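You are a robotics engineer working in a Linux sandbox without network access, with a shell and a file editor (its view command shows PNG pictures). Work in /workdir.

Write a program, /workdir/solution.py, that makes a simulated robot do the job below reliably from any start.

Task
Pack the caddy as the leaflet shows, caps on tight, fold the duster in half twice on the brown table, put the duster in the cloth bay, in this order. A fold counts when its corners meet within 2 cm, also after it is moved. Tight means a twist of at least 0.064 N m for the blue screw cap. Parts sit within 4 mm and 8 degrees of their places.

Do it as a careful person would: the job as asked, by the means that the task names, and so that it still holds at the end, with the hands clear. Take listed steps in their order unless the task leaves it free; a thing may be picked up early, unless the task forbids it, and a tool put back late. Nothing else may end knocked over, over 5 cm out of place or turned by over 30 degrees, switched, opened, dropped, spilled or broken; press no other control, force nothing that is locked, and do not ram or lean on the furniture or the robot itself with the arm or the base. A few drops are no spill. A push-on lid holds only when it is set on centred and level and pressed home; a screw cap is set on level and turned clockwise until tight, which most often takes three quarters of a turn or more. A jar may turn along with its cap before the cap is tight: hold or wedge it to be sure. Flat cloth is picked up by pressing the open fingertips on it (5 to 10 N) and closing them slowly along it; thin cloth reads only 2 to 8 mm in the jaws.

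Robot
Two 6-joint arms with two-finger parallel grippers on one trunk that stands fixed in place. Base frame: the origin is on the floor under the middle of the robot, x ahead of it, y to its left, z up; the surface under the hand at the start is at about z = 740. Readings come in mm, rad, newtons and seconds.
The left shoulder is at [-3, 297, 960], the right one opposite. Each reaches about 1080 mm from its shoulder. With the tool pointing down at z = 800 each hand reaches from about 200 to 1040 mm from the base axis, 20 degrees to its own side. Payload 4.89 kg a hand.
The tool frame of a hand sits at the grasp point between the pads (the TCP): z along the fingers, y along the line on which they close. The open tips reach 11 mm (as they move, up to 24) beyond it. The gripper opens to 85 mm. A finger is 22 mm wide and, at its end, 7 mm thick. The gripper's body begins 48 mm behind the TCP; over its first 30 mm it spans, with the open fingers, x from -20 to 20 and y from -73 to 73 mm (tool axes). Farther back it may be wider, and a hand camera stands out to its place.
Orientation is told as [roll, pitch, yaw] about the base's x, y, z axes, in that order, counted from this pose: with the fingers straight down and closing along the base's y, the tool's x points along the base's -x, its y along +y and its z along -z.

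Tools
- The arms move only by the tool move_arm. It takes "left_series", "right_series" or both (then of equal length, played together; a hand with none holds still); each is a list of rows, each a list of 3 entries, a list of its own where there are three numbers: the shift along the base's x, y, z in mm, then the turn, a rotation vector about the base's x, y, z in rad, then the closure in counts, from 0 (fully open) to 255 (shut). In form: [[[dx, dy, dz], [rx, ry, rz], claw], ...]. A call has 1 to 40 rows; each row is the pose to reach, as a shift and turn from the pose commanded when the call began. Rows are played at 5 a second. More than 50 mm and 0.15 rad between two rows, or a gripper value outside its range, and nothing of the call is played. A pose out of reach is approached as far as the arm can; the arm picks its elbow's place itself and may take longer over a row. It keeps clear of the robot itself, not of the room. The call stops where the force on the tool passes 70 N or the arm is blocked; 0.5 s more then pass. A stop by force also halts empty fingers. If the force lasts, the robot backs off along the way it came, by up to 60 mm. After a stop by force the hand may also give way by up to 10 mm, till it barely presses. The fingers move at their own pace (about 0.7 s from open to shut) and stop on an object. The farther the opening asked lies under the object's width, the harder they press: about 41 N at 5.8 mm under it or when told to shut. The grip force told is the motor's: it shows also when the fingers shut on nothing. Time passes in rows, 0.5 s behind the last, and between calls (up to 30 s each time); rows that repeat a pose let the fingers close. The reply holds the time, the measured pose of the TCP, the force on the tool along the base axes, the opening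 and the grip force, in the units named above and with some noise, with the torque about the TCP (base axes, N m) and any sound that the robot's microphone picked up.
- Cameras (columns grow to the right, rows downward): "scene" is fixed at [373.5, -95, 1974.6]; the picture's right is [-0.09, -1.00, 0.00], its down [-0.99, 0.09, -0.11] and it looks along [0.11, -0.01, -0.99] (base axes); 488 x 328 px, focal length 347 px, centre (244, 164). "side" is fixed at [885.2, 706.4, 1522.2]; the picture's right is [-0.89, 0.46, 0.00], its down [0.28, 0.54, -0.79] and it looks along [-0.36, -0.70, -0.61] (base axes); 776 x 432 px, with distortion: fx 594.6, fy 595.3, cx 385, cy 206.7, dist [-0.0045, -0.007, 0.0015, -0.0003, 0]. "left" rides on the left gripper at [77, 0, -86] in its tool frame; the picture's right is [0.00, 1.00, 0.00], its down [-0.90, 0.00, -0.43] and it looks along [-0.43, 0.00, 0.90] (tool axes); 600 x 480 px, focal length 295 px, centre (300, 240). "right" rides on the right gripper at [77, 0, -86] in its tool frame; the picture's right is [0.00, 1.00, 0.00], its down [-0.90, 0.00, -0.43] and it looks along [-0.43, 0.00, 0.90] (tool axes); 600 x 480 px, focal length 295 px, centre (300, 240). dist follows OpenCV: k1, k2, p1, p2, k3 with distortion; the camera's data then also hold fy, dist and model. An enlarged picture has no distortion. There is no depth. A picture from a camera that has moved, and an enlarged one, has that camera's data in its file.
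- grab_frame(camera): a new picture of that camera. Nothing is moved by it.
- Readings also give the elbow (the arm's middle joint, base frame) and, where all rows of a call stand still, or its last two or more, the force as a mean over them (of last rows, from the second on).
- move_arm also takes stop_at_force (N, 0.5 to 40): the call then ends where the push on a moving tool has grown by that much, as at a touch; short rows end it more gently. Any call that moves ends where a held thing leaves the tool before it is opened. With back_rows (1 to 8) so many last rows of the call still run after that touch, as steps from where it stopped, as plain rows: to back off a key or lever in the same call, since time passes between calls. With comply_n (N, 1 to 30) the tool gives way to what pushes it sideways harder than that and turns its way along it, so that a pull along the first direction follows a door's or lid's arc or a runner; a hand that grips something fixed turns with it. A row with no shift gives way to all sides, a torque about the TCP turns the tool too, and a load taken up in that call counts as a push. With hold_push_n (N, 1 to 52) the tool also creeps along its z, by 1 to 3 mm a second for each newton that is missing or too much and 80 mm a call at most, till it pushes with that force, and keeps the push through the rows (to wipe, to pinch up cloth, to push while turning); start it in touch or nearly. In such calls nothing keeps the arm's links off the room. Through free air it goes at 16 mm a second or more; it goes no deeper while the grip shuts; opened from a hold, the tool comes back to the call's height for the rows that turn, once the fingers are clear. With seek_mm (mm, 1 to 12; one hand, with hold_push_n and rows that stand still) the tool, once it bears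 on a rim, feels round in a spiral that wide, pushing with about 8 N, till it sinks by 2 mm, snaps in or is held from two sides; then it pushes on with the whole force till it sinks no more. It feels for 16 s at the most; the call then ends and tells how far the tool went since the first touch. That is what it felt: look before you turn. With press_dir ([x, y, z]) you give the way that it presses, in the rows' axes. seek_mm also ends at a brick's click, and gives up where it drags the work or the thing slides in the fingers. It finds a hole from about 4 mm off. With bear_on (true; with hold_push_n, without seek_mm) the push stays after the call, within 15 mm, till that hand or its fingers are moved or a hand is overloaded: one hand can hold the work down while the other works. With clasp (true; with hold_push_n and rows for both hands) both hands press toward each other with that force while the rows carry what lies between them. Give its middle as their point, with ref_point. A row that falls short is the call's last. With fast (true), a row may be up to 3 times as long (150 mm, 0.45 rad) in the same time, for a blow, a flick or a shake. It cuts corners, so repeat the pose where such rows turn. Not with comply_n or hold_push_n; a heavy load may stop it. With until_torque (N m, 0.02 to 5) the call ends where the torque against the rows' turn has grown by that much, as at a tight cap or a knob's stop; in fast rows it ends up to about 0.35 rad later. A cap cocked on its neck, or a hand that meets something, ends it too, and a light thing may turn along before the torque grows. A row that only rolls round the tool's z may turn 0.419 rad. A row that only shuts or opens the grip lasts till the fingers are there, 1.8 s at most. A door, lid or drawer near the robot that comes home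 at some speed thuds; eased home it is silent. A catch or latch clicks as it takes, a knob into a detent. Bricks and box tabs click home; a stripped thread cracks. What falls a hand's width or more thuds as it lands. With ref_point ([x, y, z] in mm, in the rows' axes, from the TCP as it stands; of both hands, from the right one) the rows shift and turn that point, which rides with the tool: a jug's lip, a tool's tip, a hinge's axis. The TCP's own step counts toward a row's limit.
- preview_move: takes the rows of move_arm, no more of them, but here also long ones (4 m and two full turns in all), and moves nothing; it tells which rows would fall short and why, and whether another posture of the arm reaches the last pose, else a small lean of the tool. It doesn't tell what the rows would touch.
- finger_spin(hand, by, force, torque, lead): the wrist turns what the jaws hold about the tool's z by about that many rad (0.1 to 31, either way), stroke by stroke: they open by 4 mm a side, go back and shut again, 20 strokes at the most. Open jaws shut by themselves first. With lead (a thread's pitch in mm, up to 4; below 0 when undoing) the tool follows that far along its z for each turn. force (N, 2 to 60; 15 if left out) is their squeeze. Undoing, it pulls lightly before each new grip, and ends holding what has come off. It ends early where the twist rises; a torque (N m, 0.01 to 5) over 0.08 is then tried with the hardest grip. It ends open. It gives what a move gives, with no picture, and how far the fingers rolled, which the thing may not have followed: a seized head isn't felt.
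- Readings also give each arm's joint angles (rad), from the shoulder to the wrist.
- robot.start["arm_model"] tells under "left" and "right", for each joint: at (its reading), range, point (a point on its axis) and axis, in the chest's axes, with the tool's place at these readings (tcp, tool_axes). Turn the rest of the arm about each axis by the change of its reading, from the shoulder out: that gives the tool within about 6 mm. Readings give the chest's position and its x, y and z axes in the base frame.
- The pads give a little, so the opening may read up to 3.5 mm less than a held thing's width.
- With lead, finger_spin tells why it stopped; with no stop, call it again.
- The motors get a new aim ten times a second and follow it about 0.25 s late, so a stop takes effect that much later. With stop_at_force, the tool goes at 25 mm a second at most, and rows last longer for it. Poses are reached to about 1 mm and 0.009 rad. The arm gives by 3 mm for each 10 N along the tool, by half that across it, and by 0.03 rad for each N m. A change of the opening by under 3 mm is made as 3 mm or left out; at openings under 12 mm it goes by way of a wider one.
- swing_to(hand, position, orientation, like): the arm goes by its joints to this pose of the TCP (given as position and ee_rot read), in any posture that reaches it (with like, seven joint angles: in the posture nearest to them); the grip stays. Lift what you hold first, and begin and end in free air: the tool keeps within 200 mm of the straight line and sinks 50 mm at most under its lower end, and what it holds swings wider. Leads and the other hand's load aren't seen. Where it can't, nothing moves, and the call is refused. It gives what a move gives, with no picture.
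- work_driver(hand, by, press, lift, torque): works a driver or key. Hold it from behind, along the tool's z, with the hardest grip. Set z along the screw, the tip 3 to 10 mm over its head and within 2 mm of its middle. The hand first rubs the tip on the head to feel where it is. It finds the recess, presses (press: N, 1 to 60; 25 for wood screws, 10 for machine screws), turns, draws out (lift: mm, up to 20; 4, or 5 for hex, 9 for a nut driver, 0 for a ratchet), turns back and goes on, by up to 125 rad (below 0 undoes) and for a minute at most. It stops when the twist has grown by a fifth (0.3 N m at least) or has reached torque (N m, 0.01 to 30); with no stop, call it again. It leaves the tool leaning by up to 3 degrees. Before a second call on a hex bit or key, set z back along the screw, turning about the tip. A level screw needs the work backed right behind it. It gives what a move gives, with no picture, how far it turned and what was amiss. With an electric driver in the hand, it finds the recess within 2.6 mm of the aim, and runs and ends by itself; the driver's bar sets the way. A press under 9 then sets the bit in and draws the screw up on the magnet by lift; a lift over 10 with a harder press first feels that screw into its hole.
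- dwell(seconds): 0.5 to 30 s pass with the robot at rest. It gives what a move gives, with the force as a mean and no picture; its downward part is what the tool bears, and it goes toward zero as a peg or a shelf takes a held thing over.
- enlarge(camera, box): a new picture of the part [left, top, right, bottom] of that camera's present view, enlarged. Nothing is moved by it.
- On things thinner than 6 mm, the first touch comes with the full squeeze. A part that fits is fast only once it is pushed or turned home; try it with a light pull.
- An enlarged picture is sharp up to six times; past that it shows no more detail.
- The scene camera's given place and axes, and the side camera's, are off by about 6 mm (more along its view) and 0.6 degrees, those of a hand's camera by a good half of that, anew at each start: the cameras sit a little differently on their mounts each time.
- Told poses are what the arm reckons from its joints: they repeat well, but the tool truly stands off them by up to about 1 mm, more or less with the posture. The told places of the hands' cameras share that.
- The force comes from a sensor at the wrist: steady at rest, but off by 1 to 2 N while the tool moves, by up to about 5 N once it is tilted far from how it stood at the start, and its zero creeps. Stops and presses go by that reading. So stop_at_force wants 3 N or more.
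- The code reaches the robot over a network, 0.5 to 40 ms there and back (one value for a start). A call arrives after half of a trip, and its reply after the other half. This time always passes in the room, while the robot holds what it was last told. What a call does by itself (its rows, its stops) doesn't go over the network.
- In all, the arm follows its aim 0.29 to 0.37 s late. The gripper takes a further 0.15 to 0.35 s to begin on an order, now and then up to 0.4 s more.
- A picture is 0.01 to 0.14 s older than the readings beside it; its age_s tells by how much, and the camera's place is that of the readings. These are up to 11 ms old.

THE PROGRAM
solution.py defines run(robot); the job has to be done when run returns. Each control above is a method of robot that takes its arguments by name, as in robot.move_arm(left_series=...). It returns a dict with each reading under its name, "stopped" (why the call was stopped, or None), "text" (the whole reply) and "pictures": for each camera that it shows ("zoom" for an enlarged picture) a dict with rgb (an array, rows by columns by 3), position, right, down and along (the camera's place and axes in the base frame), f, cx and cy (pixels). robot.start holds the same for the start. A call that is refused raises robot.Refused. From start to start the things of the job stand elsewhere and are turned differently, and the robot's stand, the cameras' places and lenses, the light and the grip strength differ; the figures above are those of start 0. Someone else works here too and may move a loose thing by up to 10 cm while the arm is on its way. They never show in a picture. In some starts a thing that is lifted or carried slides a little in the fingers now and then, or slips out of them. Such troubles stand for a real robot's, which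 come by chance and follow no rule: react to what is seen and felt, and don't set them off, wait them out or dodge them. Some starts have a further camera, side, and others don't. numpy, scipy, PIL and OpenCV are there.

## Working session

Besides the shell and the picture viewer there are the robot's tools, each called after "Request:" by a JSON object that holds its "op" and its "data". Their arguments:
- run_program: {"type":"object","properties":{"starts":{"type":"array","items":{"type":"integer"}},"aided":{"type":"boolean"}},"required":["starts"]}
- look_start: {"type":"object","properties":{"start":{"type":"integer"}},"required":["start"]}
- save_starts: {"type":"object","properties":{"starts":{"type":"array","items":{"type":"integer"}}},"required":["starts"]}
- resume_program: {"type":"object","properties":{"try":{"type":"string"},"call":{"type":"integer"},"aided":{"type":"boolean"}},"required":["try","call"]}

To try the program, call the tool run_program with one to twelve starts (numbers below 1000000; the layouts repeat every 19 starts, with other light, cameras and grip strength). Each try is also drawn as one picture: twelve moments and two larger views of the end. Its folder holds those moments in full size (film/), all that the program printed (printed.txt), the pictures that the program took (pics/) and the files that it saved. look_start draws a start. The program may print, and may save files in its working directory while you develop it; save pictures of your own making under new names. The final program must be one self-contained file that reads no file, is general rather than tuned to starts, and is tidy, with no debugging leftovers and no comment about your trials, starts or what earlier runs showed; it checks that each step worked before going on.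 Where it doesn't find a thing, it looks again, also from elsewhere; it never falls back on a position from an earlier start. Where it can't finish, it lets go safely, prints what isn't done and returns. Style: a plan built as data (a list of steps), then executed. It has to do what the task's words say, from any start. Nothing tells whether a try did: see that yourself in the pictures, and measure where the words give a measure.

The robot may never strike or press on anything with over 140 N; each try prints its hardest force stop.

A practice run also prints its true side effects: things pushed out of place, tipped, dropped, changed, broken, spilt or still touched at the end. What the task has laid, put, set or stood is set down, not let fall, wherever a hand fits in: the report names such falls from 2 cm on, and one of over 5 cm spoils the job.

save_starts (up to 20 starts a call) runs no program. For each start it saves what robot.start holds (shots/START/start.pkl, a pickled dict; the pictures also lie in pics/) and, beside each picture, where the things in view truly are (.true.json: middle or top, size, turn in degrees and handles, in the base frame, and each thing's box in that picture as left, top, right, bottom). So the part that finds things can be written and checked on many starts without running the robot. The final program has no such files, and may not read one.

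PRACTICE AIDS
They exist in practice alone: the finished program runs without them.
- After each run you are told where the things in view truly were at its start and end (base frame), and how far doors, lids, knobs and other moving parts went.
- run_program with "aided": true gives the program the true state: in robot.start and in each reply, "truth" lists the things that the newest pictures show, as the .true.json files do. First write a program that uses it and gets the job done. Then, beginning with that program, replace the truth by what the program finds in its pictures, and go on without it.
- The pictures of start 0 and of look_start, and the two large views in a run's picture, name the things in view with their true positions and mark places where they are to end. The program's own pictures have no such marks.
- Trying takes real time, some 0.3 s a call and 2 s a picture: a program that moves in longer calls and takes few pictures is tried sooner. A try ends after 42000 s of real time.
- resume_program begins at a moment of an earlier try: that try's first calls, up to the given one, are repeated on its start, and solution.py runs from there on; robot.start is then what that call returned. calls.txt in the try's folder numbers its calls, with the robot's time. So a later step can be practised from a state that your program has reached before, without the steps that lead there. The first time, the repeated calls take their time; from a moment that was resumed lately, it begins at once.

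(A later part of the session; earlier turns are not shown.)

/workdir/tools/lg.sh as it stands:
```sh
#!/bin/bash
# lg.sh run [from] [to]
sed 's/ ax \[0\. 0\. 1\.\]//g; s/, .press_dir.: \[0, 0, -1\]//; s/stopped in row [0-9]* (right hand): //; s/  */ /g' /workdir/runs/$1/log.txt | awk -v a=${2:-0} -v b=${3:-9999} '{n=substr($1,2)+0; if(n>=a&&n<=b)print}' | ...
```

Request:
{"op": "run_program", "data": {"starts": [0,1,3,4,5,6,7,8,9,10], "aided": true}}

```text
start 0: the program ran to its end; ended at 134 s after 55 calls; force stops 0; side effects: none; picture: runs/021_start0/film.png
truly, at the start (base frame, mm): dropper bottle middle [524.0, -175.0, 785.0], turned 159.0 degrees; red spray can middle [521.0, -246.0, 793.0], turned -53.0 degrees; dust blower middle [550.0, -386.0, 796.0], turned -77.0 degrees; polish jar middle [549.0, -483.0, 764.0], turned -93.0 degrees; swab tube middle [526.0, -563.0, 778.0], turned -131.0 degrees; soft dusting brush middle [442.0, -434.0, 759.0], turned -2.0 degrees; stiff flux brush middle [478.0, -435.0, 759.0], turned -2.0 degrees; blue screw cap middle [465.0, -153.0, 750.0], turned -114.0 degrees; red snap cap middle [433.0, -266.0, 755.0], turned -157.0 degrees; green push cap middle [587.0, -145.0, 748.0], turned 104.0 degrees; duster middle [630.0, 72.0, 741.0], its own corners [[440.0, 213.0, 742.0], [489.0, -107.0, 741.0], [809.0, -63.0, 741.0], [760.0, 256.0, 741.0]], 100% lying open; brown table top [744.0, -170.0, 740.0], turned -90.0 degrees; cloth bay top [709.0, -283.0, 746.0], turned -90.0 degrees; brush rest middle [461.0, -420.0, 749.0], turned -92.0 degrees; teal caddy middle [709.0, -360.0, 766.0], turned -90.0 degrees; label middle [652.0, 375.0, 815.0], turned -90.0 degrees
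truly, at the end (base frame, mm): dropper bottle middle [524.0, -175.0, 785.0], turned 159.0 degrees; red spray can middle [521.0, -246.0, 793.0], turned -53.0 degrees; dust blower middle [550.0, -386.0, 796.0], turned -77.0 degrees; polish jar middle [549.0, -483.0, 764.0], turned -93.0 degrees; swab tube middle [526.0, -563.0, 778.0], turned -131.0 degrees; soft dusting brush middle [442.0, -434.0, 759.0], turned -2.0 degrees; stiff flux brush middle [478.0, -435.0, 759.0], turned -2.0 degrees; blue screw cap middle [465.0, -153.0, 750.0], turned -114.0 degrees; red snap cap middle [433.0, -266.0, 755.0], turned -157.0 degrees; green push cap middle [586.0, -147.0, 748.0], turned 106.0 degrees; duster middle [712.0, -284.0, 754.0], its own corners [[644.0, -276.0, 769.0], [661.0, -306.0, 750.0], [663.0, -300.0, 747.0], [659.0, -345.0, 747.0]], 27% lying open; brown table top [744.0, -170.0, 740.0], turned -90.0 degrees; cloth bay top [709.0, -283.0, 746.0], turned -90.0 degrees; label middle [652.0, 375.0, 815.0], turned -90.0 degrees; wire reel middle [504.0, 395.0, 750.0], turned -90.0 degrees; label feeder middle [695.0, 375.0, 777.0], turned -90.0 degrees
truly, parts that move: mailer right inner wall turns from 90 (shut) to 0 (open) degrees: 0 at the start, 0 to 0 on the way, 0 at the end

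start 1: the program ran to its end; ended at 138 s after 55 calls; force stops 0; side effects: none; picture: runs/021_start1/film.png
truly, at the start (base frame, mm): dropper bottle middle [515.0, -220.0, 785.0], turned 104.0 degrees; red spray can middle [499.0, -285.0, 793.0], turned -97.0 degrees; dust blower middle [504.0, -374.0, 796.0], turned -99.0 degrees; polish jar middle [503.0, -467.0, 764.0], turned -89.0 degrees; swab tube middle [515.0, -548.0, 778.0], turned -178.0 degrees; soft dusting brush middle [380.0, -454.0, 759.0], turned 5.0 degrees; stiff flux brush middle [416.0, -451.0, 759.0], turned 5.0 degrees; blue screw cap middle [461.0, -177.0, 750.0], turned -1.0 degrees; red snap cap middle [403.0, -265.0, 755.0], turned -92.0 degrees; green push cap middle [402.0, -334.0, 748.0], turned 150.0 degrees; duster middle [589.0, 70.0, 741.0], its own corners [[439.0, 253.0, 742.0], [410.0, -69.0, 741.0], [731.0, -105.0, 741.0], [760.0, 216.0, 741.0]], 100% lying open; brown table top [694.0, -170.0, 740.0], turned -90.0 degrees; cloth bay top [659.0, -283.0, 746.0], turned -90.0 degrees; brush rest middle [397.0, -438.0, 749.0], turned -85.0 degrees; teal caddy middle [659.0, -360.0, 766.0], turned -90.0 degrees; label middle [602.0, 375.0, 815.0], turned -90.0 degrees
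truly, at the end (base frame, mm): dropper bottle middle [515.0, -220.0, 785.0], turned 104.0 degrees; red spray can middle [499.0, -285.0, 793.0], turned -97.0 degrees; dust blower middle [504.0, -374.0, 796.0], turned -99.0 degrees; polish jar middle [503.0, -467.0, 764.0], turned -89.0 degrees; swab tube middle [515.0, -548.0, 778.0], turned -178.0 degrees; soft dusting brush middle [380.0, -454.0, 759.0], turned 5.0 degrees; stiff flux brush middle [416.0, -451.0, 759.0], turned 5.0 degrees; blue screw cap middle [461.0, -177.0, 750.0], turned -1.0 degrees; red snap cap middle [403.0, -265.0, 755.0], turned -92.0 degrees; green push cap middle [402.0, -334.0, 748.0], turned 150.0 degrees; duster middle [674.0, -277.0, 761.0], its own corners [[643.0, -352.0, 747.0], [686.0, -319.0, 747.0], [687.0, -328.0, 747.0], [672.0, -342.0, 747.0]], 18% lying open; brown table top [694.0, -170.0, 740.0], turned -90.0 degrees; cloth bay top [659.0, -283.0, 746.0], turned -90.0 degrees; label middle [602.0, 375.0, 815.0], turned -90.0 degrees; wire reel middle [454.0, 395.0, 750.0], turned -90.0 degrees; label feeder middle [645.0, 375.0, 777.0], turned -90.0 degrees
truly, parts that move: mailer right inner wall turns from 90 (shut) to 0 (open) degrees: 0 at the start, 0 to 0 on the way, 0 at the end

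start 3: the program ran to its end; ended at 135 s after 55 calls; force stops 0; side effects: none; picture: runs/021_start3/film.png
truly, at the start (base frame, mm): dropper bottle middle [615.0, -258.0, 785.0], turned -92.0 degrees; red spray can middle [586.0, -331.0, 793.0], turned -90.0 degrees; dust blower middle [604.0, -444.0, 796.0], turned -102.0 degrees; polish jar middle [602.0, -536.0, 764.0], turned -87.0 degrees; swab tube middle [499.0, -617.0, 778.0], turned -28.0 degrees; soft dusting brush middle [486.0, -509.0, 759.0], turned 0.0 degrees; stiff flux brush middle [522.0, -509.0, 759.0], turned 0.0 degrees; blue screw cap middle [699.0, -194.0, 750.0], turned -167.0 degrees; red snap cap middle [510.0, -319.0, 755.0], turned 51.0 degrees; green push cap middle [527.0, -398.0, 748.0], turned 42.0 degrees; duster middle [707.0, -5.0, 741.0], its own corners [[530.0, 153.0, 742.0], [550.0, -170.0, 741.0], [873.0, -156.0, 741.0], [853.0, 166.0, 741.0]], 100% lying open; brown table top [794.0, -220.0, 740.0], turned -90.0 degrees; cloth bay top [759.0, -333.0, 746.0], turned -90.0 degrees; brush rest middle [505.0, -494.0, 749.0], turned -90.0 degrees; label middle [702.0, 325.0, 815.0], turned -90.0 degrees; wire reel middle [554.0, 345.0, 750.0], turned -90.0 degrees
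truly, at the end (base frame, mm): dropper bottle middle [615.0, -258.0, 785.0], turned -92.0 degrees; red spray can middle [586.0, -331.0, 793.0], turned -90.0 degrees; dust blower middle [604.0, -444.0, 796.0], turned -102.0 degrees; polish jar middle [602.0, -536.0, 764.0], turned -87.0 degrees; swab tube middle [499.0, -617.0, 778.0], turned -28.0 degrees; soft dusting brush middle [486.0, -509.0, 759.0], turned 0.0 degrees; stiff flux brush middle [522.0, -509.0, 759.0], turned 0.0 degrees; blue screw cap middle [699.0, -194.0, 750.0], turned -167.0 degrees; red snap cap middle [510.0, -319.0, 755.0], turned 51.0 degrees; green push cap middle [527.0, -398.0, 748.0], turned 42.0 degrees; duster middle [761.0, -325.0, 761.0], its own corners [[692.0, -371.0, 747.0], [720.0, -355.0, 752.0], [701.0, -350.0, 748.0], [702.0, -353.0, 747.0]], 19% lying open; brown table top [794.0, -220.0, 740.0], turned -90.0 degrees; cloth bay top [759.0, -333.0, 746.0], turned -90.0 degrees; label middle [702.0, 325.0, 815.0], turned -90.0 degrees; wire reel middle [554.0, 345.0, 750.0], turned -90.0 degrees; label feeder middle [745.0, 325.0, 777.0], turned -90.0 degrees
truly, parts that move: mailer right front ear turns from 90 (shut) to 0 (open) degrees: -0 at the start, -0 to -0 on the way, -0 at the end

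start 4: the program ran to its end; ended at 122 s after 53 calls; force stops 0; side effects: none; picture: runs/021_start4/film.png
truly, at the start (base frame, mm): dropper bottle middle [474.0, -166.0, 785.0], turned 12.0 degrees; red spray can middle [602.0, -267.0, 793.0], turned -123.0 degrees; dust blower middle [589.0, -367.0, 796.0], turned -97.0 degrees; polish jar middle [593.0, -482.0, 764.0], turned -112.0 degrees; swab tube middle [577.0, -556.0, 778.0], turned -37.0 degrees; soft dusting brush middle [494.0, -460.0, 759.0], turned 0.0 degrees; stiff flux brush middle [530.0, -460.0, 759.0], turned 0.0 degrees; blue screw cap middle [538.0, -230.0, 750.0], turned 104.0 degrees; red snap cap middle [593.0, -157.0, 755.0], turned -96.0 degrees; green push cap middle [526.0, -328.0, 748.0], turned -92.0 degrees; duster middle [669.0, 82.0, 741.0], its own corners [[504.0, 251.0, 742.0], [503.0, -72.0, 741.0], [826.0, -80.0, 741.0], [827.0, 243.0, 741.0]], 100% lying open; brown table top [794.0, -170.0, 740.0], turned -90.0 degrees; cloth bay top [759.0, -283.0, 746.0], turned -90.0 degrees; brush rest middle [513.0, -445.0, 749.0], turned -90.0 degrees; teal caddy middle [759.0, -360.0, 766.0], turned -90.0 degrees
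truly, at the end (base frame, mm): dropper bottle middle [474.0, -166.0, 785.0], turned 12.0 degrees; red spray can middle [602.0, -267.0, 793.0], turned -123.0 degrees; dust blower middle [589.0, -367.0, 796.0], turned -97.0 degrees; polish jar middle [593.0, -482.0, 764.0], turned -112.0 degrees; swab tube middle [577.0, -556.0, 778.0], turned -37.0 degrees; soft dusting brush middle [494.0, -460.0, 759.0], turned 0.0 degrees; stiff flux brush middle [530.0, -460.0, 759.0], turned 0.0 degrees; blue screw cap middle [538.0, -230.0, 750.0], turned 104.0 degrees; red snap cap middle [593.0, -157.0, 755.0], turned -96.0 degrees; green push cap middle [526.0, -328.0, 748.0], turned -92.0 degrees; duster middle [766.0, -300.0, 757.0], its own corners [[684.0, -347.0, 769.0], [717.0, -327.0, 747.0], [685.0, -345.0, 747.0], [688.0, -336.0, 748.0]], 23% lying open; brown table top [794.0, -170.0, 740.0], turned -90.0 degrees; cloth bay top [759.0, -283.0, 746.0], turned -90.0 degrees; label middle [702.0, 375.0, 815.0], turned -90.0 degrees; wire reel middle [554.0, 395.0, 750.0], turned -90.0 degrees; label feeder middle [745.0, 375.0, 777.0], turned -90.0 degrees
truly, parts that move: mailer right inner wall turns from 90 (shut) to 0 (open) degrees: 0 at the start, 0 to 0 on the way, 0 at the end

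start 5: the program ran to its end; ended at 122 s after 53 calls; force stops 0; side effects: none; picture: runs/021_start5/film.png
truly, at the start (base frame, mm): dropper bottle middle [490.0, -253.0, 785.0], turned -91.0 degrees; red spray can middle [410.0, -316.0, 793.0], turned -112.0 degrees; dust blower middle [463.0, -393.0, 796.0], turned -94.0 degrees; polish jar middle [505.0, -501.0, 764.0], turned -76.0 degrees; swab tube middle [474.0, -586.0, 778.0], turned 179.0 degrees; soft dusting brush middle [390.0, -510.0, 759.0], turned -2.0 degrees; stiff flux brush middle [426.0, -512.0, 759.0], turned -2.0 degrees; blue screw cap middle [426.0, -248.0, 750.0], turned 37.0 degrees; red snap cap middle [378.0, -186.0, 755.0], turned -165.0 degrees; green push cap middle [385.0, -390.0, 748.0], turned -117.0 degrees; duster middle [568.0, 45.0, 741.0], its own corners [[392.0, 204.0, 742.0], [411.0, -119.0, 741.0], [733.0, -107.0, 741.0], [715.0, 215.0, 741.0]], 100% lying open; brown table top [694.0, -220.0, 740.0], turned -90.0 degrees; cloth bay top [659.0, -333.0, 746.0], turned -90.0 degrees; brush rest middle [410.0, -496.0, 749.0], turned -92.0 degrees; teal caddy middle [659.0, -410.0, 766.0], turned -90.0 degrees
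truly, at the end (base frame, mm): dropper bottle middle [490.0, -253.0, 785.0], turned -91.0 degrees; red spray can middle [410.0, -316.0, 793.0], turned -112.0 degrees; dust blower middle [463.0, -393.0, 796.0], turned -94.0 degrees; polish jar middle [505.0, -501.0, 764.0], turned -76.0 degrees; swab tube middle [474.0, -586.0, 778.0], turned 179.0 degrees; soft dusting brush middle [390.0, -510.0, 759.0], turned -2.0 degrees; stiff flux brush middle [426.0, -512.0, 759.0], turned -2.0 degrees; blue screw cap middle [426.0, -248.0, 750.0], turned 37.0 degrees; red snap cap middle [378.0, -186.0, 755.0], turned -165.0 degrees; green push cap middle [385.0, -390.0, 748.0], turned -117.0 degrees; duster middle [661.0, -342.0, 756.0], its own corners [[568.0, -378.0, 756.0], [592.0, -384.0, 747.0], [588.0, -409.0, 747.0], [574.0, -395.0, 767.0]], 23% lying open; brown table top [694.0, -220.0, 740.0], turned -90.0 degrees; cloth bay top [659.0, -333.0, 746.0], turned -90.0 degrees; label middle [602.0, 325.0, 815.0], turned -90.0 degrees; wire reel middle [454.0, 345.0, 750.0], turned -90.0 degrees; label feeder middle [645.0, 325.0, 777.0], turned -90.0 degrees
truly, parts that move: mailer right inner wall turns from 90 (shut) to 0 (open) degrees: 0 at the start, 0 to 0 on the way, 0 at the end

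start 6: the program ran to its end; ended at 116 s after 43 calls; force stops 0; side effects: kit cloth is still touched; picture: runs/021_start6/film.png
truly, at the start (base frame, mm): dropper bottle middle [539.0, -272.0, 785.0], turned 81.0 degrees; red spray can middle [611.0, -269.0, 793.0], turned -98.0 degrees; dust blower middle [607.0, -384.0, 796.0], turned -81.0 degrees; polish jar middle [597.0, -489.0, 764.0], turned -102.0 degrees; swab tube middle [613.0, -565.0, 778.0], turned 48.0 degrees; soft dusting brush middle [501.0, -515.0, 759.0], turned -2.0 degrees; stiff flux brush middle [537.0, -516.0, 759.0], turned -2.0 degrees; blue screw cap middle [497.0, -114.0, 750.0], turned 8.0 degrees; red snap cap middle [472.0, -322.0, 755.0], turned 77.0 degrees; green push cap middle [516.0, -398.0, 748.0], turned -74.0 degrees; duster middle [704.0, -21.0, 741.0], its own corners [[520.0, 128.0, 742.0], [556.0, -194.0, 741.0], [877.0, -164.0, 741.0], [841.0, 158.0, 741.0]], 100% lying open; brown table top [794.0, -220.0, 740.0], turned -90.0 degrees; cloth bay top [759.0, -333.0, 746.0], turned -90.0 degrees; brush rest middle [520.0, -501.0, 749.0], turned -92.0 degrees
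truly, at the end (base frame, mm): dropper bottle middle [539.0, -272.0, 785.0], turned 81.0 degrees; red spray can middle [611.0, -269.0, 793.0], turned -98.0 degrees; dust blower middle [607.0, -384.0, 796.0], turned -81.0 degrees; polish jar middle [597.0, -489.0, 764.0], turned -102.0 degrees; swab tube middle [613.0, -565.0, 778.0], turned 48.0 degrees; soft dusting brush middle [501.0, -515.0, 759.0], turned -2.0 degrees; stiff flux brush middle [537.0, -516.0, 759.0], turned -2.0 degrees; blue screw cap middle [497.0, -114.0, 750.0], turned 8.0 degrees; red snap cap middle [472.0, -322.0, 755.0], turned 77.0 degrees; green push cap middle [516.0, -398.0, 748.0], turned -74.0 degrees; duster middle [666.0, -97.0, 828.0], its own corners [[674.0, -113.0, 961.0], [589.0, -88.0, 759.0], [781.0, -94.0, 741.0], [765.0, -80.0, 744.0]], 21% lying open; brown table top [794.0, -220.0, 740.0], turned -90.0 degrees; cloth bay top [759.0, -333.0, 746.0], turned -90.0 degrees; label middle [702.0, 325.0, 815.0], turned -90.0 degrees; label feeder middle [745.0, 325.0, 777.0], turned -90.0 degrees; wire reel middle [554.0, 345.0, 750.0], turned -90.0 degrees
truly, parts that move: mailer right outer wall turns from 90 (shut) to 0 (open) degrees: -0 at the start, -0 to -0 on the way, -0 at the end; mailer right inner wall turns from 90 (shut) to 0 (open) degrees: 0 at the start, 0 to 0 on the way, 0 at the end; mailer right front ear turns from 90 (shut) to 0 (open) degrees: -0 at the start, -0 to -0 on the way, -0 at the end

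start 7: the program ran to its end; ended at 133 s after 53 calls; force stops 0; side effects: none; picture: runs/021_start7/film.png
truly, at the start (base frame, mm): dropper bottle middle [461.0, -157.0, 785.0], turned -103.0 degrees; red spray can middle [311.0, -93.0, 793.0], turned 116.0 degrees; dust blower middle [427.0, -336.0, 796.0], turned -159.0 degrees; polish jar middle [452.0, -419.0, 764.0], turned -75.0 degrees; swab tube middle [486.0, -579.0, 778.0], turned 178.0 degrees; soft dusting brush middle [340.0, -473.0, 759.0], turned -8.0 degrees; stiff flux brush middle [376.0, -478.0, 759.0], turned -8.0 degrees; blue screw cap middle [468.0, -216.0, 750.0], turned -124.0 degrees; red snap cap middle [345.0, -271.0, 755.0], turned 174.0 degrees; green push cap middle [337.0, -332.0, 748.0], turned 151.0 degrees; duster middle [533.0, 80.0, 741.0], its own corners [[368.0, 249.0, 742.0], [367.0, -74.0, 741.0], [690.0, -82.0, 741.0], [691.0, 241.0, 741.0]], 100% lying open; brown table top [644.0, -170.0, 740.0], turned -90.0 degrees; cloth bay top [609.0, -283.0, 746.0], turned -90.0 degrees; brush rest middle [361.0, -461.0, 749.0], turned -98.0 degrees; teal caddy middle [609.0, -360.0, 766.0], turned -90.0 degrees; cleaning kit leaflet middle [830.0, -310.0, 873.0], turned -89.0 degrees
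truly, at the end (base frame, mm): dropper bottle middle [461.0, -157.0, 785.0], turned -103.0 degrees; red spray can middle [311.0, -93.0, 793.0], turned 116.0 degrees; dust blower middle [427.0, -336.0, 796.0], turned -159.0 degrees; polish jar middle [452.0, -419.0, 764.0], turned -75.0 degrees; swab tube middle [486.0, -579.0, 778.0], turned 178.0 degrees; soft dusting brush middle [340.0, -473.0, 759.0], turned -8.0 degrees; stiff flux brush middle [376.0, -478.0, 759.0], turned -8.0 degrees; blue screw cap middle [468.0, -216.0, 750.0], turned -124.0 degrees; red snap cap middle [345.0, -271.0, 755.0], turned 174.0 degrees; green push cap middle [337.0, -332.0, 748.0], turned 151.0 degrees; duster middle [616.0, -284.0, 756.0], its own corners [[561.0, -345.0, 747.0], [616.0, -280.0, 747.0], [616.0, -288.0, 747.0], [602.0, -320.0, 747.0]], 24% lying open; brown table top [644.0, -170.0, 740.0], turned -90.0 degrees; cloth bay top [609.0, -283.0, 746.0], turned -90.0 degrees; label middle [552.0, 375.0, 815.0], turned -90.0 degrees; wire reel middle [404.0, 395.0, 750.0], turned -90.0 degrees; label feeder middle [595.0, 375.0, 777.0], turned -90.0 degrees

start 8: the program ran to its end; ended at 138 s after 57 calls; force stops 0; side effects: none; picture: runs/021_start8/film.png
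truly, at the start (base frame, mm): dropper bottle middle [544.0, -240.0, 785.0], turned -72.0 degrees; red spray can middle [598.0, -317.0, 793.0], turned -85.0 degrees; dust blower middle [602.0, -410.0, 796.0], turned -79.0 degrees; polish jar middle [599.0, -491.0, 764.0], turned -86.0 degrees; swab tube middle [632.0, -625.0, 778.0], turned -82.0 degrees; soft dusting brush middle [499.0, -513.0, 759.0], turned -7.0 degrees; stiff flux brush middle [535.0, -517.0, 759.0], turned -7.0 degrees; blue screw cap middle [460.0, -410.0, 750.0], turned 179.0 degrees; red snap cap middle [519.0, -316.0, 755.0], turned -173.0 degrees; green push cap middle [515.0, -403.0, 748.0], turned -163.0 degrees; duster middle [718.0, -24.0, 741.0], its own corners [[538.0, 130.0, 742.0], [565.0, -192.0, 741.0], [887.0, -172.0, 741.0], [861.0, 150.0, 741.0]], 100% lying open; brown table top [794.0, -220.0, 740.0], turned -90.0 degrees; cloth bay top [759.0, -333.0, 746.0], turned -90.0 degrees; brush rest middle [519.0, -500.0, 749.0], turned -97.0 degrees; label middle [702.0, 325.0, 815.0], turned -90.0 degrees; wire reel middle [554.0, 345.0, 750.0], turned -90.0 degrees
truly, at the end (base frame, mm): dropper bottle middle [544.0, -240.0, 785.0], turned -72.0 degrees; red spray can middle [598.0, -317.0, 793.0], turned -85.0 degrees; dust blower middle [602.0, -410.0, 796.0], turned -79.0 degrees; polish jar middle [599.0, -491.0, 764.0], turned -86.0 degrees; swab tube middle [632.0, -625.0, 778.0], turned -82.0 degrees; soft dusting brush middle [499.0, -513.0, 759.0], turned -7.0 degrees; stiff flux brush middle [535.0, -517.0, 759.0], turned -7.0 degrees; blue screw cap middle [460.0, -410.0, 750.0], turned 179.0 degrees; red snap cap middle [519.0, -316.0, 755.0], turned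 -173.0 degrees; green push cap middle [515.0, -403.0, 748.0], turned -163.0 degrees; duster middle [763.0, -336.0, 762.0], its own corners [[688.0, -404.0, 750.0], [725.0, -381.0, 747.0], [713.0, -418.0, 747.0], [701.0, -419.0, 747.0]], 18% lying open; brown table top [794.0, -220.0, 740.0], turned -90.0 degrees; cloth bay top [759.0, -333.0, 746.0], turned -90.0 degrees; label middle [702.0, 325.0, 815.0], turned -90.0 degrees; label feeder middle [745.0, 325.0, 777.0], turned -90.0 degrees; wire reel middle [554.0, 345.0, 750.0], turned -90.0 degrees
truly, parts that move: mailer right inner wall turns from 90 (shut) to 0 (open) degrees: 0 at the start, 0 to 0 on the way, 0 at the end; mailer right front ear turns from 90 (shut) to 0 (open) degrees: -0 at the start, -0 to -0 on the way, -0 at the end

start 9: the program crashed; ended at 14 s after 5 calls; force stops 0; side effects: none; picture: runs/021_start9/film.png
truly, at the start (base frame, mm): dropper bottle middle [526.0, -212.0, 785.0], turned 101.0 degrees; red spray can middle [600.0, -306.0, 793.0], turned -70.0 degrees; dust blower middle [604.0, -468.0, 796.0], turned -93.0 degrees; polish jar middle [600.0, -553.0, 764.0], turned -98.0 degrees; swab tube middle [502.0, -616.0, 778.0], turned 142.0 degrees; soft dusting brush middle [486.0, -494.0, 759.0], turned 4.0 degrees; stiff flux brush middle [522.0, -492.0, 759.0], turned 4.0 degrees; blue screw cap middle [605.0, -238.0, 750.0], turned 103.0 degrees; red snap cap middle [521.0, -309.0, 755.0], turned -9.0 degrees; green push cap middle [643.0, -632.0, 748.0], turned -140.0 degrees; duster middle [713.0, 30.0, 741.0], its own corners [[529.0, 179.0, 742.0], [564.0, -142.0, 741.0], [886.0, -113.0, 741.0], [851.0, 208.0, 741.0]], 100%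 lying open; brown table top [794.0, -220.0, 740.0], turned -90.0 degrees; cloth bay top [759.0, -333.0, 746.0], turned -90.0 degrees; brush rest middle [504.0, -478.0, 749.0], turned -86.0 degrees; teal caddy middle [759.0, -410.0, 766.0], turned -90.0 degrees
truly, at the end (base frame, mm): dropper bottle middle [526.0, -212.0, 785.0], turned 101.0 degrees; red spray can middle [600.0, -306.0, 793.0], turned -70.0 degrees; dust blower middle [604.0, -468.0, 796.0], turned -93.0 degrees; polish jar middle [600.0, -553.0, 764.0], turned -98.0 degrees; swab tube middle [502.0, -616.0, 778.0], turned 142.0 degrees; soft dusting brush middle [486.0, -494.0, 759.0], turned 4.0 degrees; stiff flux brush middle [522.0, -492.0, 759.0], turned 4.0 degrees; blue screw cap middle [605.0, -238.0, 750.0], turned 103.0 degrees; red snap cap middle [521.0, -309.0, 755.0], turned -9.0 degrees; green push cap middle [643.0, -632.0, 748.0], turned -140.0 degrees; duster middle [713.0, 30.0, 741.0], its own corners [[529.0, 179.0, 742.0], [564.0, -142.0, 741.0], [886.0, -113.0, 741.0], [851.0, 208.0, 741.0]], 100% lying open; brown table top [794.0, -220.0, 740.0], turned -90.0 degrees; cloth bay top [759.0, -333.0, 746.0], turned -90.0 degrees; wire reel middle [554.0, 345.0, 750.0], turned -90.0 degrees; mailer right front ear middle [517.0, 539.0, 741.0], turned to -0.0 degrees (shut 90.0, open 0.0); label middle [702.0, 325.0, 815.0], turned -90.0 degrees
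truly, parts that move: mailer right front ear turns from 90 (shut) to 0 (open) degrees: -0 at the start, -0 to -0 on the way, -0 at the end
Traceback (most recent call last):
  File "solution.py", line 1754, in run
    log('=====',m); getattr(st,m)(); save(st,'state_%03d'%NCALL[0])
                    ~~~~~~~~~~~~~^^
  File "solution.py", line 1595, in first_fold
    self.pinch(hands, edges, inward, FIRST_FOLD, (-1, 1))
    ~~~~~~~~~~^^^^^^^^^^^^^^^^^^^^^^^^^^^^^^^^^^^^^^^^^^^
  File "solution.py", line 1714, in g
    r=o(s,*a,**k); f(s,r,*a); return r
  File "solution.py", line 1559, in pinch
    self.travel(tool.raised(70), how.opening, hand, rest=0)
    ~~~~~~~~~~~^^^^^^^^^^^^^^^^^^^^^^^^^^^^^^^^^^^^^^^^^^^^
  File "solution.py", line 817, in travel
    stopped = hand.go(*self.route(hand, goal, max(hand.opening, opening or 0)), opening=opening, rest=rest, step=45)
                       ~~~~~~~~~~^^^^^^^^^^^^^^^^^^^^^^^^^^^^^^^^^^^^^^^^^^^^^
  File "solution.py", line 811, in route
    raise Failed("no free way for the hand")
<run_path>.Failed: no free way for the hand

start 10: the program ran to its end; ended at 128 s after 53 calls; force stops 0; side effects: none; picture: runs/021_start10/film.png
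truly, at the start (base frame, mm): dropper bottle middle [426.0, -310.0, 785.0], turned -79.0 degrees; red spray can middle [434.0, -378.0, 793.0], turned -79.0 degrees; dust blower middle [431.0, -478.0, 796.0], turned -79.0 degrees; polish jar middle [352.0, -247.0, 764.0], turned 94.0 degrees; swab tube middle [491.0, -689.0, 778.0], turned -55.0 degrees; soft dusting brush middle [352.0, -608.0, 759.0], turned -13.0 degrees; stiff flux brush middle [387.0, -616.0, 759.0], turned -13.0 degrees; blue screw cap middle [494.0, -236.0, 750.0], turned 42.0 degrees; red snap cap middle [349.0, -320.0, 755.0], turned -10.0 degrees; green push cap middle [335.0, -394.0, 748.0], turned -100.0 degrees; duster middle [554.0, -30.0, 741.0], its own corners [[378.0, 128.0, 742.0], [397.0, -195.0, 741.0], [720.0, -182.0, 741.0], [701.0, 141.0, 741.0]], 100% lying open; brown table top [644.0, -270.0, 740.0], turned -90.0 degrees; cloth bay top [609.0, -383.0, 746.0], turned -90.0 degrees; brush rest middle [373.0, -597.0, 749.0], turned -103.0 degrees; teal caddy middle [609.0, -460.0, 766.0], turned -90.0 degrees; label middle [552.0, 275.0, 815.0], turned -90.0 degrees
truly, at the end (base frame, mm): dropper bottle middle [426.0, -310.0, 785.0], turned -79.0 degrees; red spray can middle [434.0, -378.0, 793.0], turned -79.0 degrees; dust blower middle [431.0, -478.0, 796.0], turned -79.0 degrees; polish jar middle [352.0, -247.0, 764.0], turned 94.0 degrees; swab tube middle [491.0, -689.0, 778.0], turned -55.0 degrees; soft dusting brush middle [352.0, -608.0, 759.0], turned -13.0 degrees; stiff flux brush middle [387.0, -616.0, 759.0], turned -13.0 degrees; blue screw cap middle [494.0, -236.0, 750.0], turned 42.0 degrees; red snap cap middle [349.0, -320.0, 755.0], turned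 -10.0 degrees; green push cap middle [335.0, -394.0, 748.0], turned -100.0 degrees; duster middle [612.0, -395.0, 756.0], its own corners [[553.0, -297.0, 748.0], [588.0, -449.0, 747.0], [576.0, -457.0, 747.0], [575.0, -481.0, 747.0]], 26% lying open; brown table top [644.0, -270.0, 740.0], turned -90.0 degrees; cloth bay top [609.0, -383.0, 746.0], turned -90.0 degrees; label middle [552.0, 275.0, 815.0], turned -90.0 degrees; wire reel middle [404.0, 295.0, 750.0], turned -90.0 degrees; label feeder middle [595.0, 275.0, 777.0], turned -90.0 degrees
truly, parts that move: mailer right inner wall turns from 90 (shut) to 0 (open) degrees: 0 at the start, 0 to 0 on the way, 0 at the end
```

```bash
cd /workdir; for r in runs/021_*; do echo "== $r"; W=170 tools/lg.sh $(basename $r) | grep -v "move_arm {\|sheet\|=====\|\] \[\[\| L " ; tail -2 $r/printed.txt; done
```

```text
== runs/021_start0
[0 0s] 0 {'a': 50, 'b': 50, 'ang': 45, 'W': 80}
[3 10s] ## seen left [320. 43. -1.] right [320. 44. 0.] L-R [-49. 319.5 0.5] 3d 460.80 xy 460.80 z [742. 741. 741. 741.] open 1.00 top 743.00
[8 30s] pinched [(2.4, array([739.1, 182.8, 765.4])), (2.4, array([767.9, -11.4, 765.4]))]
[15 55s] ## seen left [-8. -7. 4.] right [-12. -2. 11.] L-R [-48. 317.5 -3.5] 3d 324.42 xy 324.23 z [741. 741. 752. 745.] open 0.54 top 756.00
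[19 65s] pinched [(8.4, array([521.9, 170.9, 766.1]))]
[27 82s] ## seen left [ 0. -75. -30.] right [-13. -4. 2.] L-R [ 3.5 7.5 14. ] 3d 80.78 xy 75.00 z [771. 741. 743. 741.] open 0.29 top 774.00
[31 95s] pressed 2.44 [-0.6 1. 6.9]
[32 107s] closed 7.60 3.60
[34 107s] ## closed left [ 16. -59. -35.] right [-9. 0. -6.] L-R [-1.5 -6.5 14.5] 3d 70.44 xy 61.13 z [776. 747. 741. 741.] open 0.21 top 793.00
[37 110s] ## up left [ 21. -49. -56.] right [-7. 3. -7.] L-R [-2. -5. 5.5] 3d 77.32 xy 53.31 z [943. 913. 906. 887.] open 0.11 top 960.00
[42 119s] ## half left [ 12. -52. -56.] right [-6. 4. -8.] L-R [-2. -5. 6.] 3d 77.36 xy 53.37 z [859. 829. 821. 803.] open 0.18 top 875.00
[45 122s] ## down left [ 22. -46. -38.] right [-6. 5. -5.] L-R [ 5. -0.5 16.5] 3d 63.59 xy 50.99 z [785. 752. 747. 747.] open 0.22 top 801.00
[49 127s] ## open left [ 15. -69. -21.] right [ 2. 6. -3.] L-R [-10.5 -7.5 9. ] 3d 73.67 xy 70.61 z [768. 750. 747. 747.] open 0.27 top 781.00
[55 134s] ## end left [ 15. -69. -22.] right [ 2. 6. -3.] L-R [-10.5 -7.5 9.5] 3d 73.96 xy 70.61 z [769. 750. 747. 747.] open 0.27 top 782.00
[55 134s] END real 840s
== runs/021_start1
[0 0s] 1 {'a': 58, 'b': 26, 'ang': 0, 'W': 80}
[5 11s] ## seen left [321. -37. -1.] right [321. -36. 0.] L-R [ 29. 321.5 0.5] 3d 461.98 xy 461.98 z [742. 741. 741. 741.] open 1.00 top 743.00
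[10 33s] pinched [(2.2, array([729.2, 157.8, 765.3])), (2.2, array([710.4, -38.4, 764.4]))]
[17 58s] ## seen left [-5. -7. 12.] right [-10. -1. 10.] L-R [ 32.5 319. 1. ] 3d 325.62 xy 325.47 z [741. 741. 751. 753.] open 0.54 top 758.00
[21 68s] pinched [(6.3, array([515.7, 202.6, 765.2]))]
[27 83s] ## seen left [-6. -4. -8.] right [-11. -2. 1.] L-R [ 4.5 -6. 6.5] 3d 16.67 xy 13.34 z [752. 741. 742. 744.] open 0.28 top 772.00
[31 100s] pressed 3.74 [-0.6 -0.2 7.2]
[32 106s] closed 9.60 4.30
[34 106s] ## closed left [-13. -3. 1.] right [-10. -4. 1.] L-R [ 9.5 -5.5 6. ] 3d 21.68 xy 21.10 z [747. 741. 742. 748.] open 0.23 top 772.00
[37 110s] ## up left [ 9. -5. -13.] right [-1. 2. -1.] L-R [-14. -1.5 22. ] 3d 34.13 xy 19.10 z [899. 871. 870. 886.] open 0.14 top 947.00
[42 119s] ## half left [ 11. -3. -14.] right [-4. 3. -3.] L-R [-17.5 -2. 20.5] 3d 36.08 xy 25.02 z [811. 785. 782. 797.] open 0.16 top 859.00
[45 121s] ## down left [27. 10. -1.] right [ 2. -9. 0.] L-R [-27.5 -23.5 -0.5] 3d 51.86 xy 51.86 z [747. 747. 747. 746.] open 0.16 top 791.00
[49 128s] ## open left [29. 11. 0.] right [ 1. -8. 0.] L-R [-29. -23.5 0. ] 3d 54.20 xy 54.20 z [747. 747. 747. 747.] open 0.18 top 787.00
[55 138s] ## end left [29. 10. 0.] right [ 1. -9. 0.] L-R [-29. -23.5 0. ] 3d 54.20 xy 54.20 z [747. 747. 747. 747.] open 0.18 top 787.00
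[55 138s] END real 790s
== runs/021_start10
[0 0s] 10 {'a': 80, 'b': 50, 'ang': 90, 'W': 70, 'lay': 90}
[3 9s] ## seen left [323. 13. -1.] right [323. 13. 0.] L-R [-19. 323. 0.5] 3d 461.59 xy 461.59 z [742. 741. 741. 741.] open 1.00 top 743.00
[8 30s] pinched [(2.4, array([678. , 68.4, 765.9])), (2.4, array([ 685.2, -125.4, 765.4]))]
[15 54s] ## seen left [-5. -4. 3.] right [-14. 1. 12.] L-R [-14.5 320.5 -3.5] 3d 323.56 xy 323.56 z [742. 741. 753. 745.] open 0.54 top 756.00
[19 65s] pinched [(2.4, array([464.7, 81.6, 766.8]))]
[25 79s] ## seen left [ 22. -183. 2.] right [-16. 0. 0.] L-R [-15. 90.5 1. ] 3d 185.15 xy 185.15 z [741. 741. 741. 743.] open 0.33 top 779.00
[29 91s] pressed 3.05 [-0.5 -0.1 4.1]
[30 102s] closed 7.70 4.30
[32 102s] ## closed left [ 17. -182. 2.] right [-10. -6. 0.] L-R [-13.5 89. 1. ] 3d 183.79 xy 183.79 z [741. 741. 741. 743.] open 0.26 top 778.00
[35 105s] ## up left [ 16. -81. 97.] right [-2. -9. 4.] L-R [ -6. 38. -39.5] 3d 127.38 xy 84.01 z [795. 881. 885. 892.] open 0.12 top 950.00
[40 114s] ## half left [ 26. -148. 55.] right [ 1. -10. 4.] L-R [-10.5 72. -18.5] 3d 160.25 xy 152.90 z [748. 792. 796. 803.] open 0.21 top 862.00
[43 116s] ## down left [ 17. -180. -8.] right [-11. -8. 0.] L-R [-16. 61. 4.] 3d 180.98 xy 180.80 z [755. 747. 747. 747.] open 0.24 top 791.00
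[47 123s] ## open left [ 22. -184. -1.] right [-12. -8. 0.] L-R [-18. 64. 0.5] 3d 185.31 xy 185.31 z [748. 747. 747. 747.] open 0.26 top 797.00
[53 128s] ## end left [ 22. -184. -1.] right [-12. -8. 0.] L-R [-18. 64. 0.5] 3d 185.31 xy 185.31 z [748. 747. 747. 747.] open 0.26 top 796.00
[53 128s] END real 862s
== runs/021_start3
[0 0s] 3 {'a': 30, 'b': 58, 'ang': 90, 'W': 80}
[5 12s] ## seen left [323. 13. -1.] right [323. 14. 0.] L-R [-20. 322.5 0.5] 3d 461.66 xy 461.66 z [742. 741. 741. 741.] open 1.00 top 743.00
[10 34s] pinched [(2.2, array([827.4, 98.8, 764.9])), (2.2, array([838.3, -97.5, 765.1]))]
[17 59s] ## seen left [-5. -6. 7.] right [-13. 0. 11.] L-R [-16. 320. -1.] 3d 323.62 xy 323.62 z [742. 741. 752. 749.] open 0.54 top 757.00
[21 70s] pinched [(5.9, array([610.7, 112.2, 765.8]))]
[27 84s] ## seen left [-5. -6. -3.] right [-14. -1. 0.] L-R [ 0.5 -0.5 3.5] 3d 14.04 xy 14.04 z [746. 741. 741. 743.] open 0.27 top 769.00
[31 98s] pressed 3.94 [0.4 0.4 7.6]
[32 108s] closed 8.50 4.80
[34 108s] ## closed left [ -6. -11. -1.] right [-14. -1. 2.] L-R [0. 3. 2.5] 3d 14.18 xy 14.04 z [745. 741. 743. 744.] open 0.21 top 777.00
[37 111s] ## up left [ -5. -4. -15.] right [-14. -3. 3.] L-R [-1.5 -0.5 9. ] 3d 18.97 xy 14.32 z [909. 891. 894. 894.] open 0.12 top 949.00
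[42 120s] ## half left [ -5. 1. -17.] right [-14. -3. 1.] L-R [-1.5 -4. 11. ] 3d 21.73 xy 14.32 z [822. 802. 803. 805.] open 0.14 top 863.00
[45 123s] ## down left [ 9. 17. -4.] right [-21. 0. -1.] L-R [-13. -10.5 0.5] 3d 33.90 xy 33.84 z [750. 748. 747. 746.] open 0.16 top 786.00
[49 129s] ## open left [10. 17. 0.] right [-18. 5. -3.] L-R [-14. -9. -2.5] 3d 32.02 xy 31.76 z [747. 751. 748. 747.] open 0.19 top 785.00
[55 135s] ## end left [10. 18. 0.] right [-19. 5. -4.] L-R [-13.5 -9.5 -3. ] 3d 32.63 xy 32.25 z [747. 752. 748. 747.] open 0.19 top 786.00
[55 135s] END real 866s
== runs/021_start4
[0 0s] 4 {'a': 35, 'b': 32, 'ang': 90, 'W': 70, 'shift': 36}
[3 9s] ## seen left [323. -8. -1.] right [323. -8. 0.] L-R [ 1. 323. 0.5] 3d 461.79 xy 461.78 z [742. 741. 741. 741.] open 1.00 top 743.00
[8 30s] pinched [(2.5, array([794.2, 182.8, 765.2])), (2.5, array([790. , -11. , 765.3]))]
[15 55s] ## seen left [-4. -3. 8.] right [-17. 4. 8.] L-R [ 7.5 320.5 1. ] 3d 324.00 xy 324.00 z [742. 741. 749. 750.] open 0.54 top 755.00
[19 65s] pinched [(4.3, array([580.5, 210.2, 766. ]))]
[25 80s] ## seen left [-4. -6. -3.] right [-18. 3. 0.] L-R [-3. 10.5 4.5] 3d 19.00 xy 18.25 z [747. 741. 741. 744.] open 0.29 top 766.00
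[29 92s] pressed 2.85 [-0.3 0.3 7.1]
[30 95s] closed 6.10 4.00
[32 95s] ## closed left [ -4. -1. -14.] right [-15. 10. 0.] L-R [-4.5 15.5 10. ] 3d 28.81 xy 24.41 z [758. 741. 741. 744.] open 0.23 top 777.00
[35 99s] ## up left [ -3. -1. -15.] right [-20. 4. 12.] L-R [-6.5 9.5 23.5] 3d 41.69 xy 21.10 z [949. 912. 924. 934.] open 0.11 top 966.00
[40 109s] ## half left [ -3. -1. -15.] right [-20. 1. 13.] L-R [-7.5 8. 24. ] 3d 42.20 xy 20.62 z [856. 818. 831. 841.] open 0.14 top 874.00
[43 111s] ## down left [ -3. -1. -15.] right [-28. -15. 0.] L-R [-11.5 2. 10.5] 3d 31.76 xy 31.76 z [765. 747. 747. 750.] open 0.18 top 785.00
[47 116s] ## open left [ 5. 5. -17.] right [-32. -18. 0.] L-R [-15.5 -2.5 9.5] 3d 40.94 xy 36.77 z [765. 747. 747. 748.] open 0.23 top 783.00
[53 122s] ## end left [ 4. 11. -21.] right [-32. -18. 0.] L-R [-15. -5.5 11.5] 3d 44.42 xy 38.59 z [769. 747. 747. 748.] open 0.23 top 782.00
[53 122s] END real 766s
== runs/021_start5
[0 0s] 5 {'a': 35, 'b': 32, 'ang': 90, 'W': 70, 'shift': -30}
[3 10s] ## seen left [323. 11. -1.] right [322. 12. 0.] L-R [-18.5 322.5 0.5] 3d 461.52 xy 461.52 z [742. 741. 741. 741.] open 1.00 top 743.00
[8 30s] pinched [(2.3, array([694.6, 154.9, 765.7])), (2.3, array([706.6, -47.6, 766.6]))]
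[15 55s] ## seen left [-2. -9. 9.] right [-8. 4. 3.] L-R [-14. 314.5 4. ] 3d 321.45 xy 321.45 z [742. 741. 744. 751.] open 0.53 top 757.00
[19 65s] pinched [(8.9, array([480.8, 162. , 767.4]))]
[25 79s] ## seen left [ -5. -10. -1.] right [-8. 5. 1.] L-R [ 0.5 15.5 12. ] 3d 26.44 xy 23.02 z [754. 741. 742. 753.] open 0.30 top 776.00
[29 92s] pressed 3.35 [-1.7 0.2 5.5]
[30 95s] closed 9.20 4.40
[32 95s] ## closed left [-6. -5. 0.] right [-8. -4. 6.] L-R [-2. 14.5 40. ] 3d 45.64 xy 19.65 z [784. 741. 747. 784.] open 0.23 top 784.00
[35 98s] ## up left [-6. -5. 0.] right [-6. -8. 8.] L-R [-3. 11.5 42. ] 3d 47.17 xy 18.25 z [977. 931. 939. 977.] open 0.11 top 977.00
[40 108s] ## half left [-6. -5. 0.] right [-6. -8. 7.] L-R [-4. 11.5 41.5] 3d 46.37 xy 18.11 z [883. 838. 845. 883.] open 0.15 top 883.00
[43 110s] ## down left [-6. -6. 0.] right [ -6. -10. 5.] L-R [-4. 11. 40.5] 3d 44.25 xy 19.10 z [790. 747. 752. 790.] open 0.20 top 790.00
[47 116s] ## open left [ 6. -22. 10.] right [ -4. -25. 0.] L-R [-19. 13.5 16. ] 3d 43.47 xy 42.06 z [758. 747. 747. 768.] open 0.23 top 787.00
[53 122s] ## end left [ 6. -17. 11.] right [ -4. -25. 0.] L-R [-19. 10. 14.5] 3d 37.97 xy 36.89 z [756. 747. 747. 767.] open 0.23 top 786.00
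[53 122s] END real 772s
== runs/021_start6
[0 0s] 6 {'a': 85, 'b': 150, 'ang': 90, 'W': 50, 'lay': -90}
[5 13s] ## seen left [321. 30. -1.] right [321. 30. 0.] L-R [-36. 322. 0.5] 3d 461.21 xy 461.21 z [742. 741. 741. 741.] open 1.00 top 742.00
[10 35s] pinched [(0.0, array([828.9, 94.7, 765.2])), (0.0, array([ 848.7, -106.2, 766.5]))]
[19 57s] ## seen left [319. 28. -1.] right [320. 32. 0.] L-R [-36.5 319. 0.5] 3d 458.54 xy 458.54 z [742. 741. 741. 741.] open 1.00 top 743.00
[23 68s] pinched [(4.8, array([691.8, 102.2, 766.3]))]
[33 90s] ## seen left [55. -2. 0.] right [322. 30. 0.] L-R [-16.5 169. 15. ] 3d 323.39 xy 323.39 z [756. 741. 741. 756.] open 0.56 top 778.00
[37 103s] pressed 2.78 [-1.1 -0.5 7.2]
[38 113s] closed 6.40 3.70
[40 113s] ## closed left [ 61. 19. -14.] right [322. 12. 0.] L-R [-15.5 151.5 25. ] 3d 322.22 xy 322.22 z [773. 741. 741. 759.] open 0.53 top 779.00
[43 116s] ## up left [ 91. 33. -217.] right [191. -6. -18.] L-R [ 34. -5.5 102.5] 3d 245.38 xy 191.09 z [961. 759. 741. 744.] open 0.21 top 961.00
[43 116s] END real 521s
== runs/021_start7
[0 0s] 7 {'a': 50, 'b': 50, 'ang': 45, 'W': 80, 'F': 10}
[3 10s] ## seen left [323. -8. -1.] right [323. -8. 0.] L-R [ 1. 323. 0.5] 3d 461.79 xy 461.78 z [742. 741. 741. 741.] open 1.00 top 743.00
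[8 31s] pinched [(2.4, array([663.7, 182.2, 765. ])), (2.4, array([661.8, -16.8, 764.6]))]
[15 56s] ## seen left [-4. -7. 11.] right [-9. -1. 9.] L-R [ 4.5 321. 2. ] 3d 325.28 xy 325.19 z [742. 741. 750. 753.] open 0.53 top 757.00
[19 67s] pinched [(4.1, array([448.7, 206.2, 765.2]))]
[25 82s] ## seen left [-7. -4. -6.] right [-10. -2. 0.] L-R [4.5 1. 6. ] 3d 16.31 xy 13.60 z [750. 741. 741. 744.] open 0.28 top 769.00
[29 95s] pressed 3.14 [-1.3 -0.5 9.7]
[30 104s] closed 7.90 4.00
[32 104s] ## closed left [-8. -7. 0.] right [-8. -2. 5.] L-R [4. 1.5 2.5] 3d 13.42 xy 13.42 z [746. 741. 746. 746.] open 0.21 top 780.00
[35 107s] ## up left [ 10. -7. -40.] right [ 1. -6. 1.] L-R [ 4.5 -12.5 36.5] 3d 58.25 xy 21.47 z [911. 854. 855. 871.] open 0.13 top 943.00
[40 117s] ## half left [ 13. -5. -40.] right [ 2. -7. 0.] L-R [ 2.5 -15. 37. ] 3d 59.28 xy 23.26 z [827. 770. 770. 787.] open 0.17 top 858.00
[43 119s] ## down left [27. 9. -4.] right [ 3. -6. 0.] L-R [-26. -39.5 1. ] 3d 60.51 xy 60.44 z [750. 747. 747. 746.] open 0.21 top 794.00
[47 125s] ## open left [41. 25. 0.] right [ 0. -8. 0.] L-R [-34.5 -48.5 0. ] 3d 85.15 xy 85.15 z [747. 747. 747. 747.] open 0.24 top 782.00
[53 132s] ## end left [41. 25. 0.] right [ 0. -8. 0.] L-R [-34.5 -48.5 0. ] 3d 85.15 xy 85.15 z [747. 747. 747. 747.] open 0.24 top 782.00
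[53 132s] END real 822s
== runs/021_start8
[0 0s] 8 {'a': 45, 'b': 45, 'ang': 135, 'W': 70}
[5 12s] ## seen left [323. 20. -1.] right [322. 20. 0.] L-R [-26.5 322. 0.5] 3d 461.53 xy 461.52 z [742. 741. 741. 741.] open 1.00 top 743.00
[10 34s] pinched [(2.3, array([842. , 90.1, 765.3])), (2.3, array([ 854.2, -106.9, 764.9]))]
[17 59s] ## seen left [ 0. -5. 14.] right [-13. 0. 9.] L-R [-21.5 319.5 2.5] 3d 323.22 xy 323.22 z [741. 741. 750. 755.] open 0.54 top 757.00
[21 69s] pinched [(6.0, array([622.5, 97.4, 765.5]))]
[29 85s] ## seen left [-2. -7. -2.] right [-14. 0. 0.] L-R [1. 6.5 4. ] 3d 14.35 xy 14.00 z [746. 741. 741. 744.] open 0.28 top 769.00
[33 100s] pressed 3.55 [-0.6 -0.5 7.1]
[34 110s] closed 7.20 4.00
[36 110s] ## closed left [-3. -8. -4.] right [-12. -2. 17.] L-R [ 9.5 7. 14.5] 3d 27.39 xy 20.81 z [766. 741. 758. 762.] open 0.21 top 774.00
[39 114s] ## up left [ 2. -11. -16.] right [-18. -18. 31.] L-R [ 3. 0.5 31.5] 3d 55.52 xy 25.46 z [945. 890. 921. 929.] open 0.14 top 952.00
[44 122s] ## half left [ 1. -11. -16.] right [-18. -19. 31.] L-R [ 2.5 0. 31.5] 3d 55.59 xy 26.17 z [857. 802. 833. 841.] open 0.14 top 864.00
[47 124s] ## down left [ 15. -15. -27.] right [-11. -36. 0.] L-R [-13. -13.5 13.5] 3d 44.51 xy 40.52 z [774. 747. 747. 747.] open 0.15 top 791.00
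[51 131s] ## open left [ 9. -16. 0.] right [-12. -37. 0.] L-R [-23.5 -11.5 0. ] 3d 45.49 xy 45.49 z [747. 747. 747. 747.] open 0.18 top 786.00
[57 138s] ## end left [ 13. -15. -3.] right [-12. -37. 0.] L-R [-24.5 -12. 1.5] 3d 44.94 xy 44.94 z [750. 747. 747. 747.] open 0.18 top 786.00
[57 138s] END real 871s
== runs/021_start9
[0 0s] 9 {'a': 80, 'b': 35, 'ang': 0, 'W': 70, 'lay': 90}
[5 14s] ## seen left [322. 29. -1.] right [322. 29. 0.] L-R [-35. 321. 0.5] 3d 461.21 xy 461.21 z [742. 741. 741. 741.] open 1.00 top 743.00
[5 14s] END real 22s
    raise Failed("no free way for the hand")
<run_path>.Failed: no free way for the hand
```

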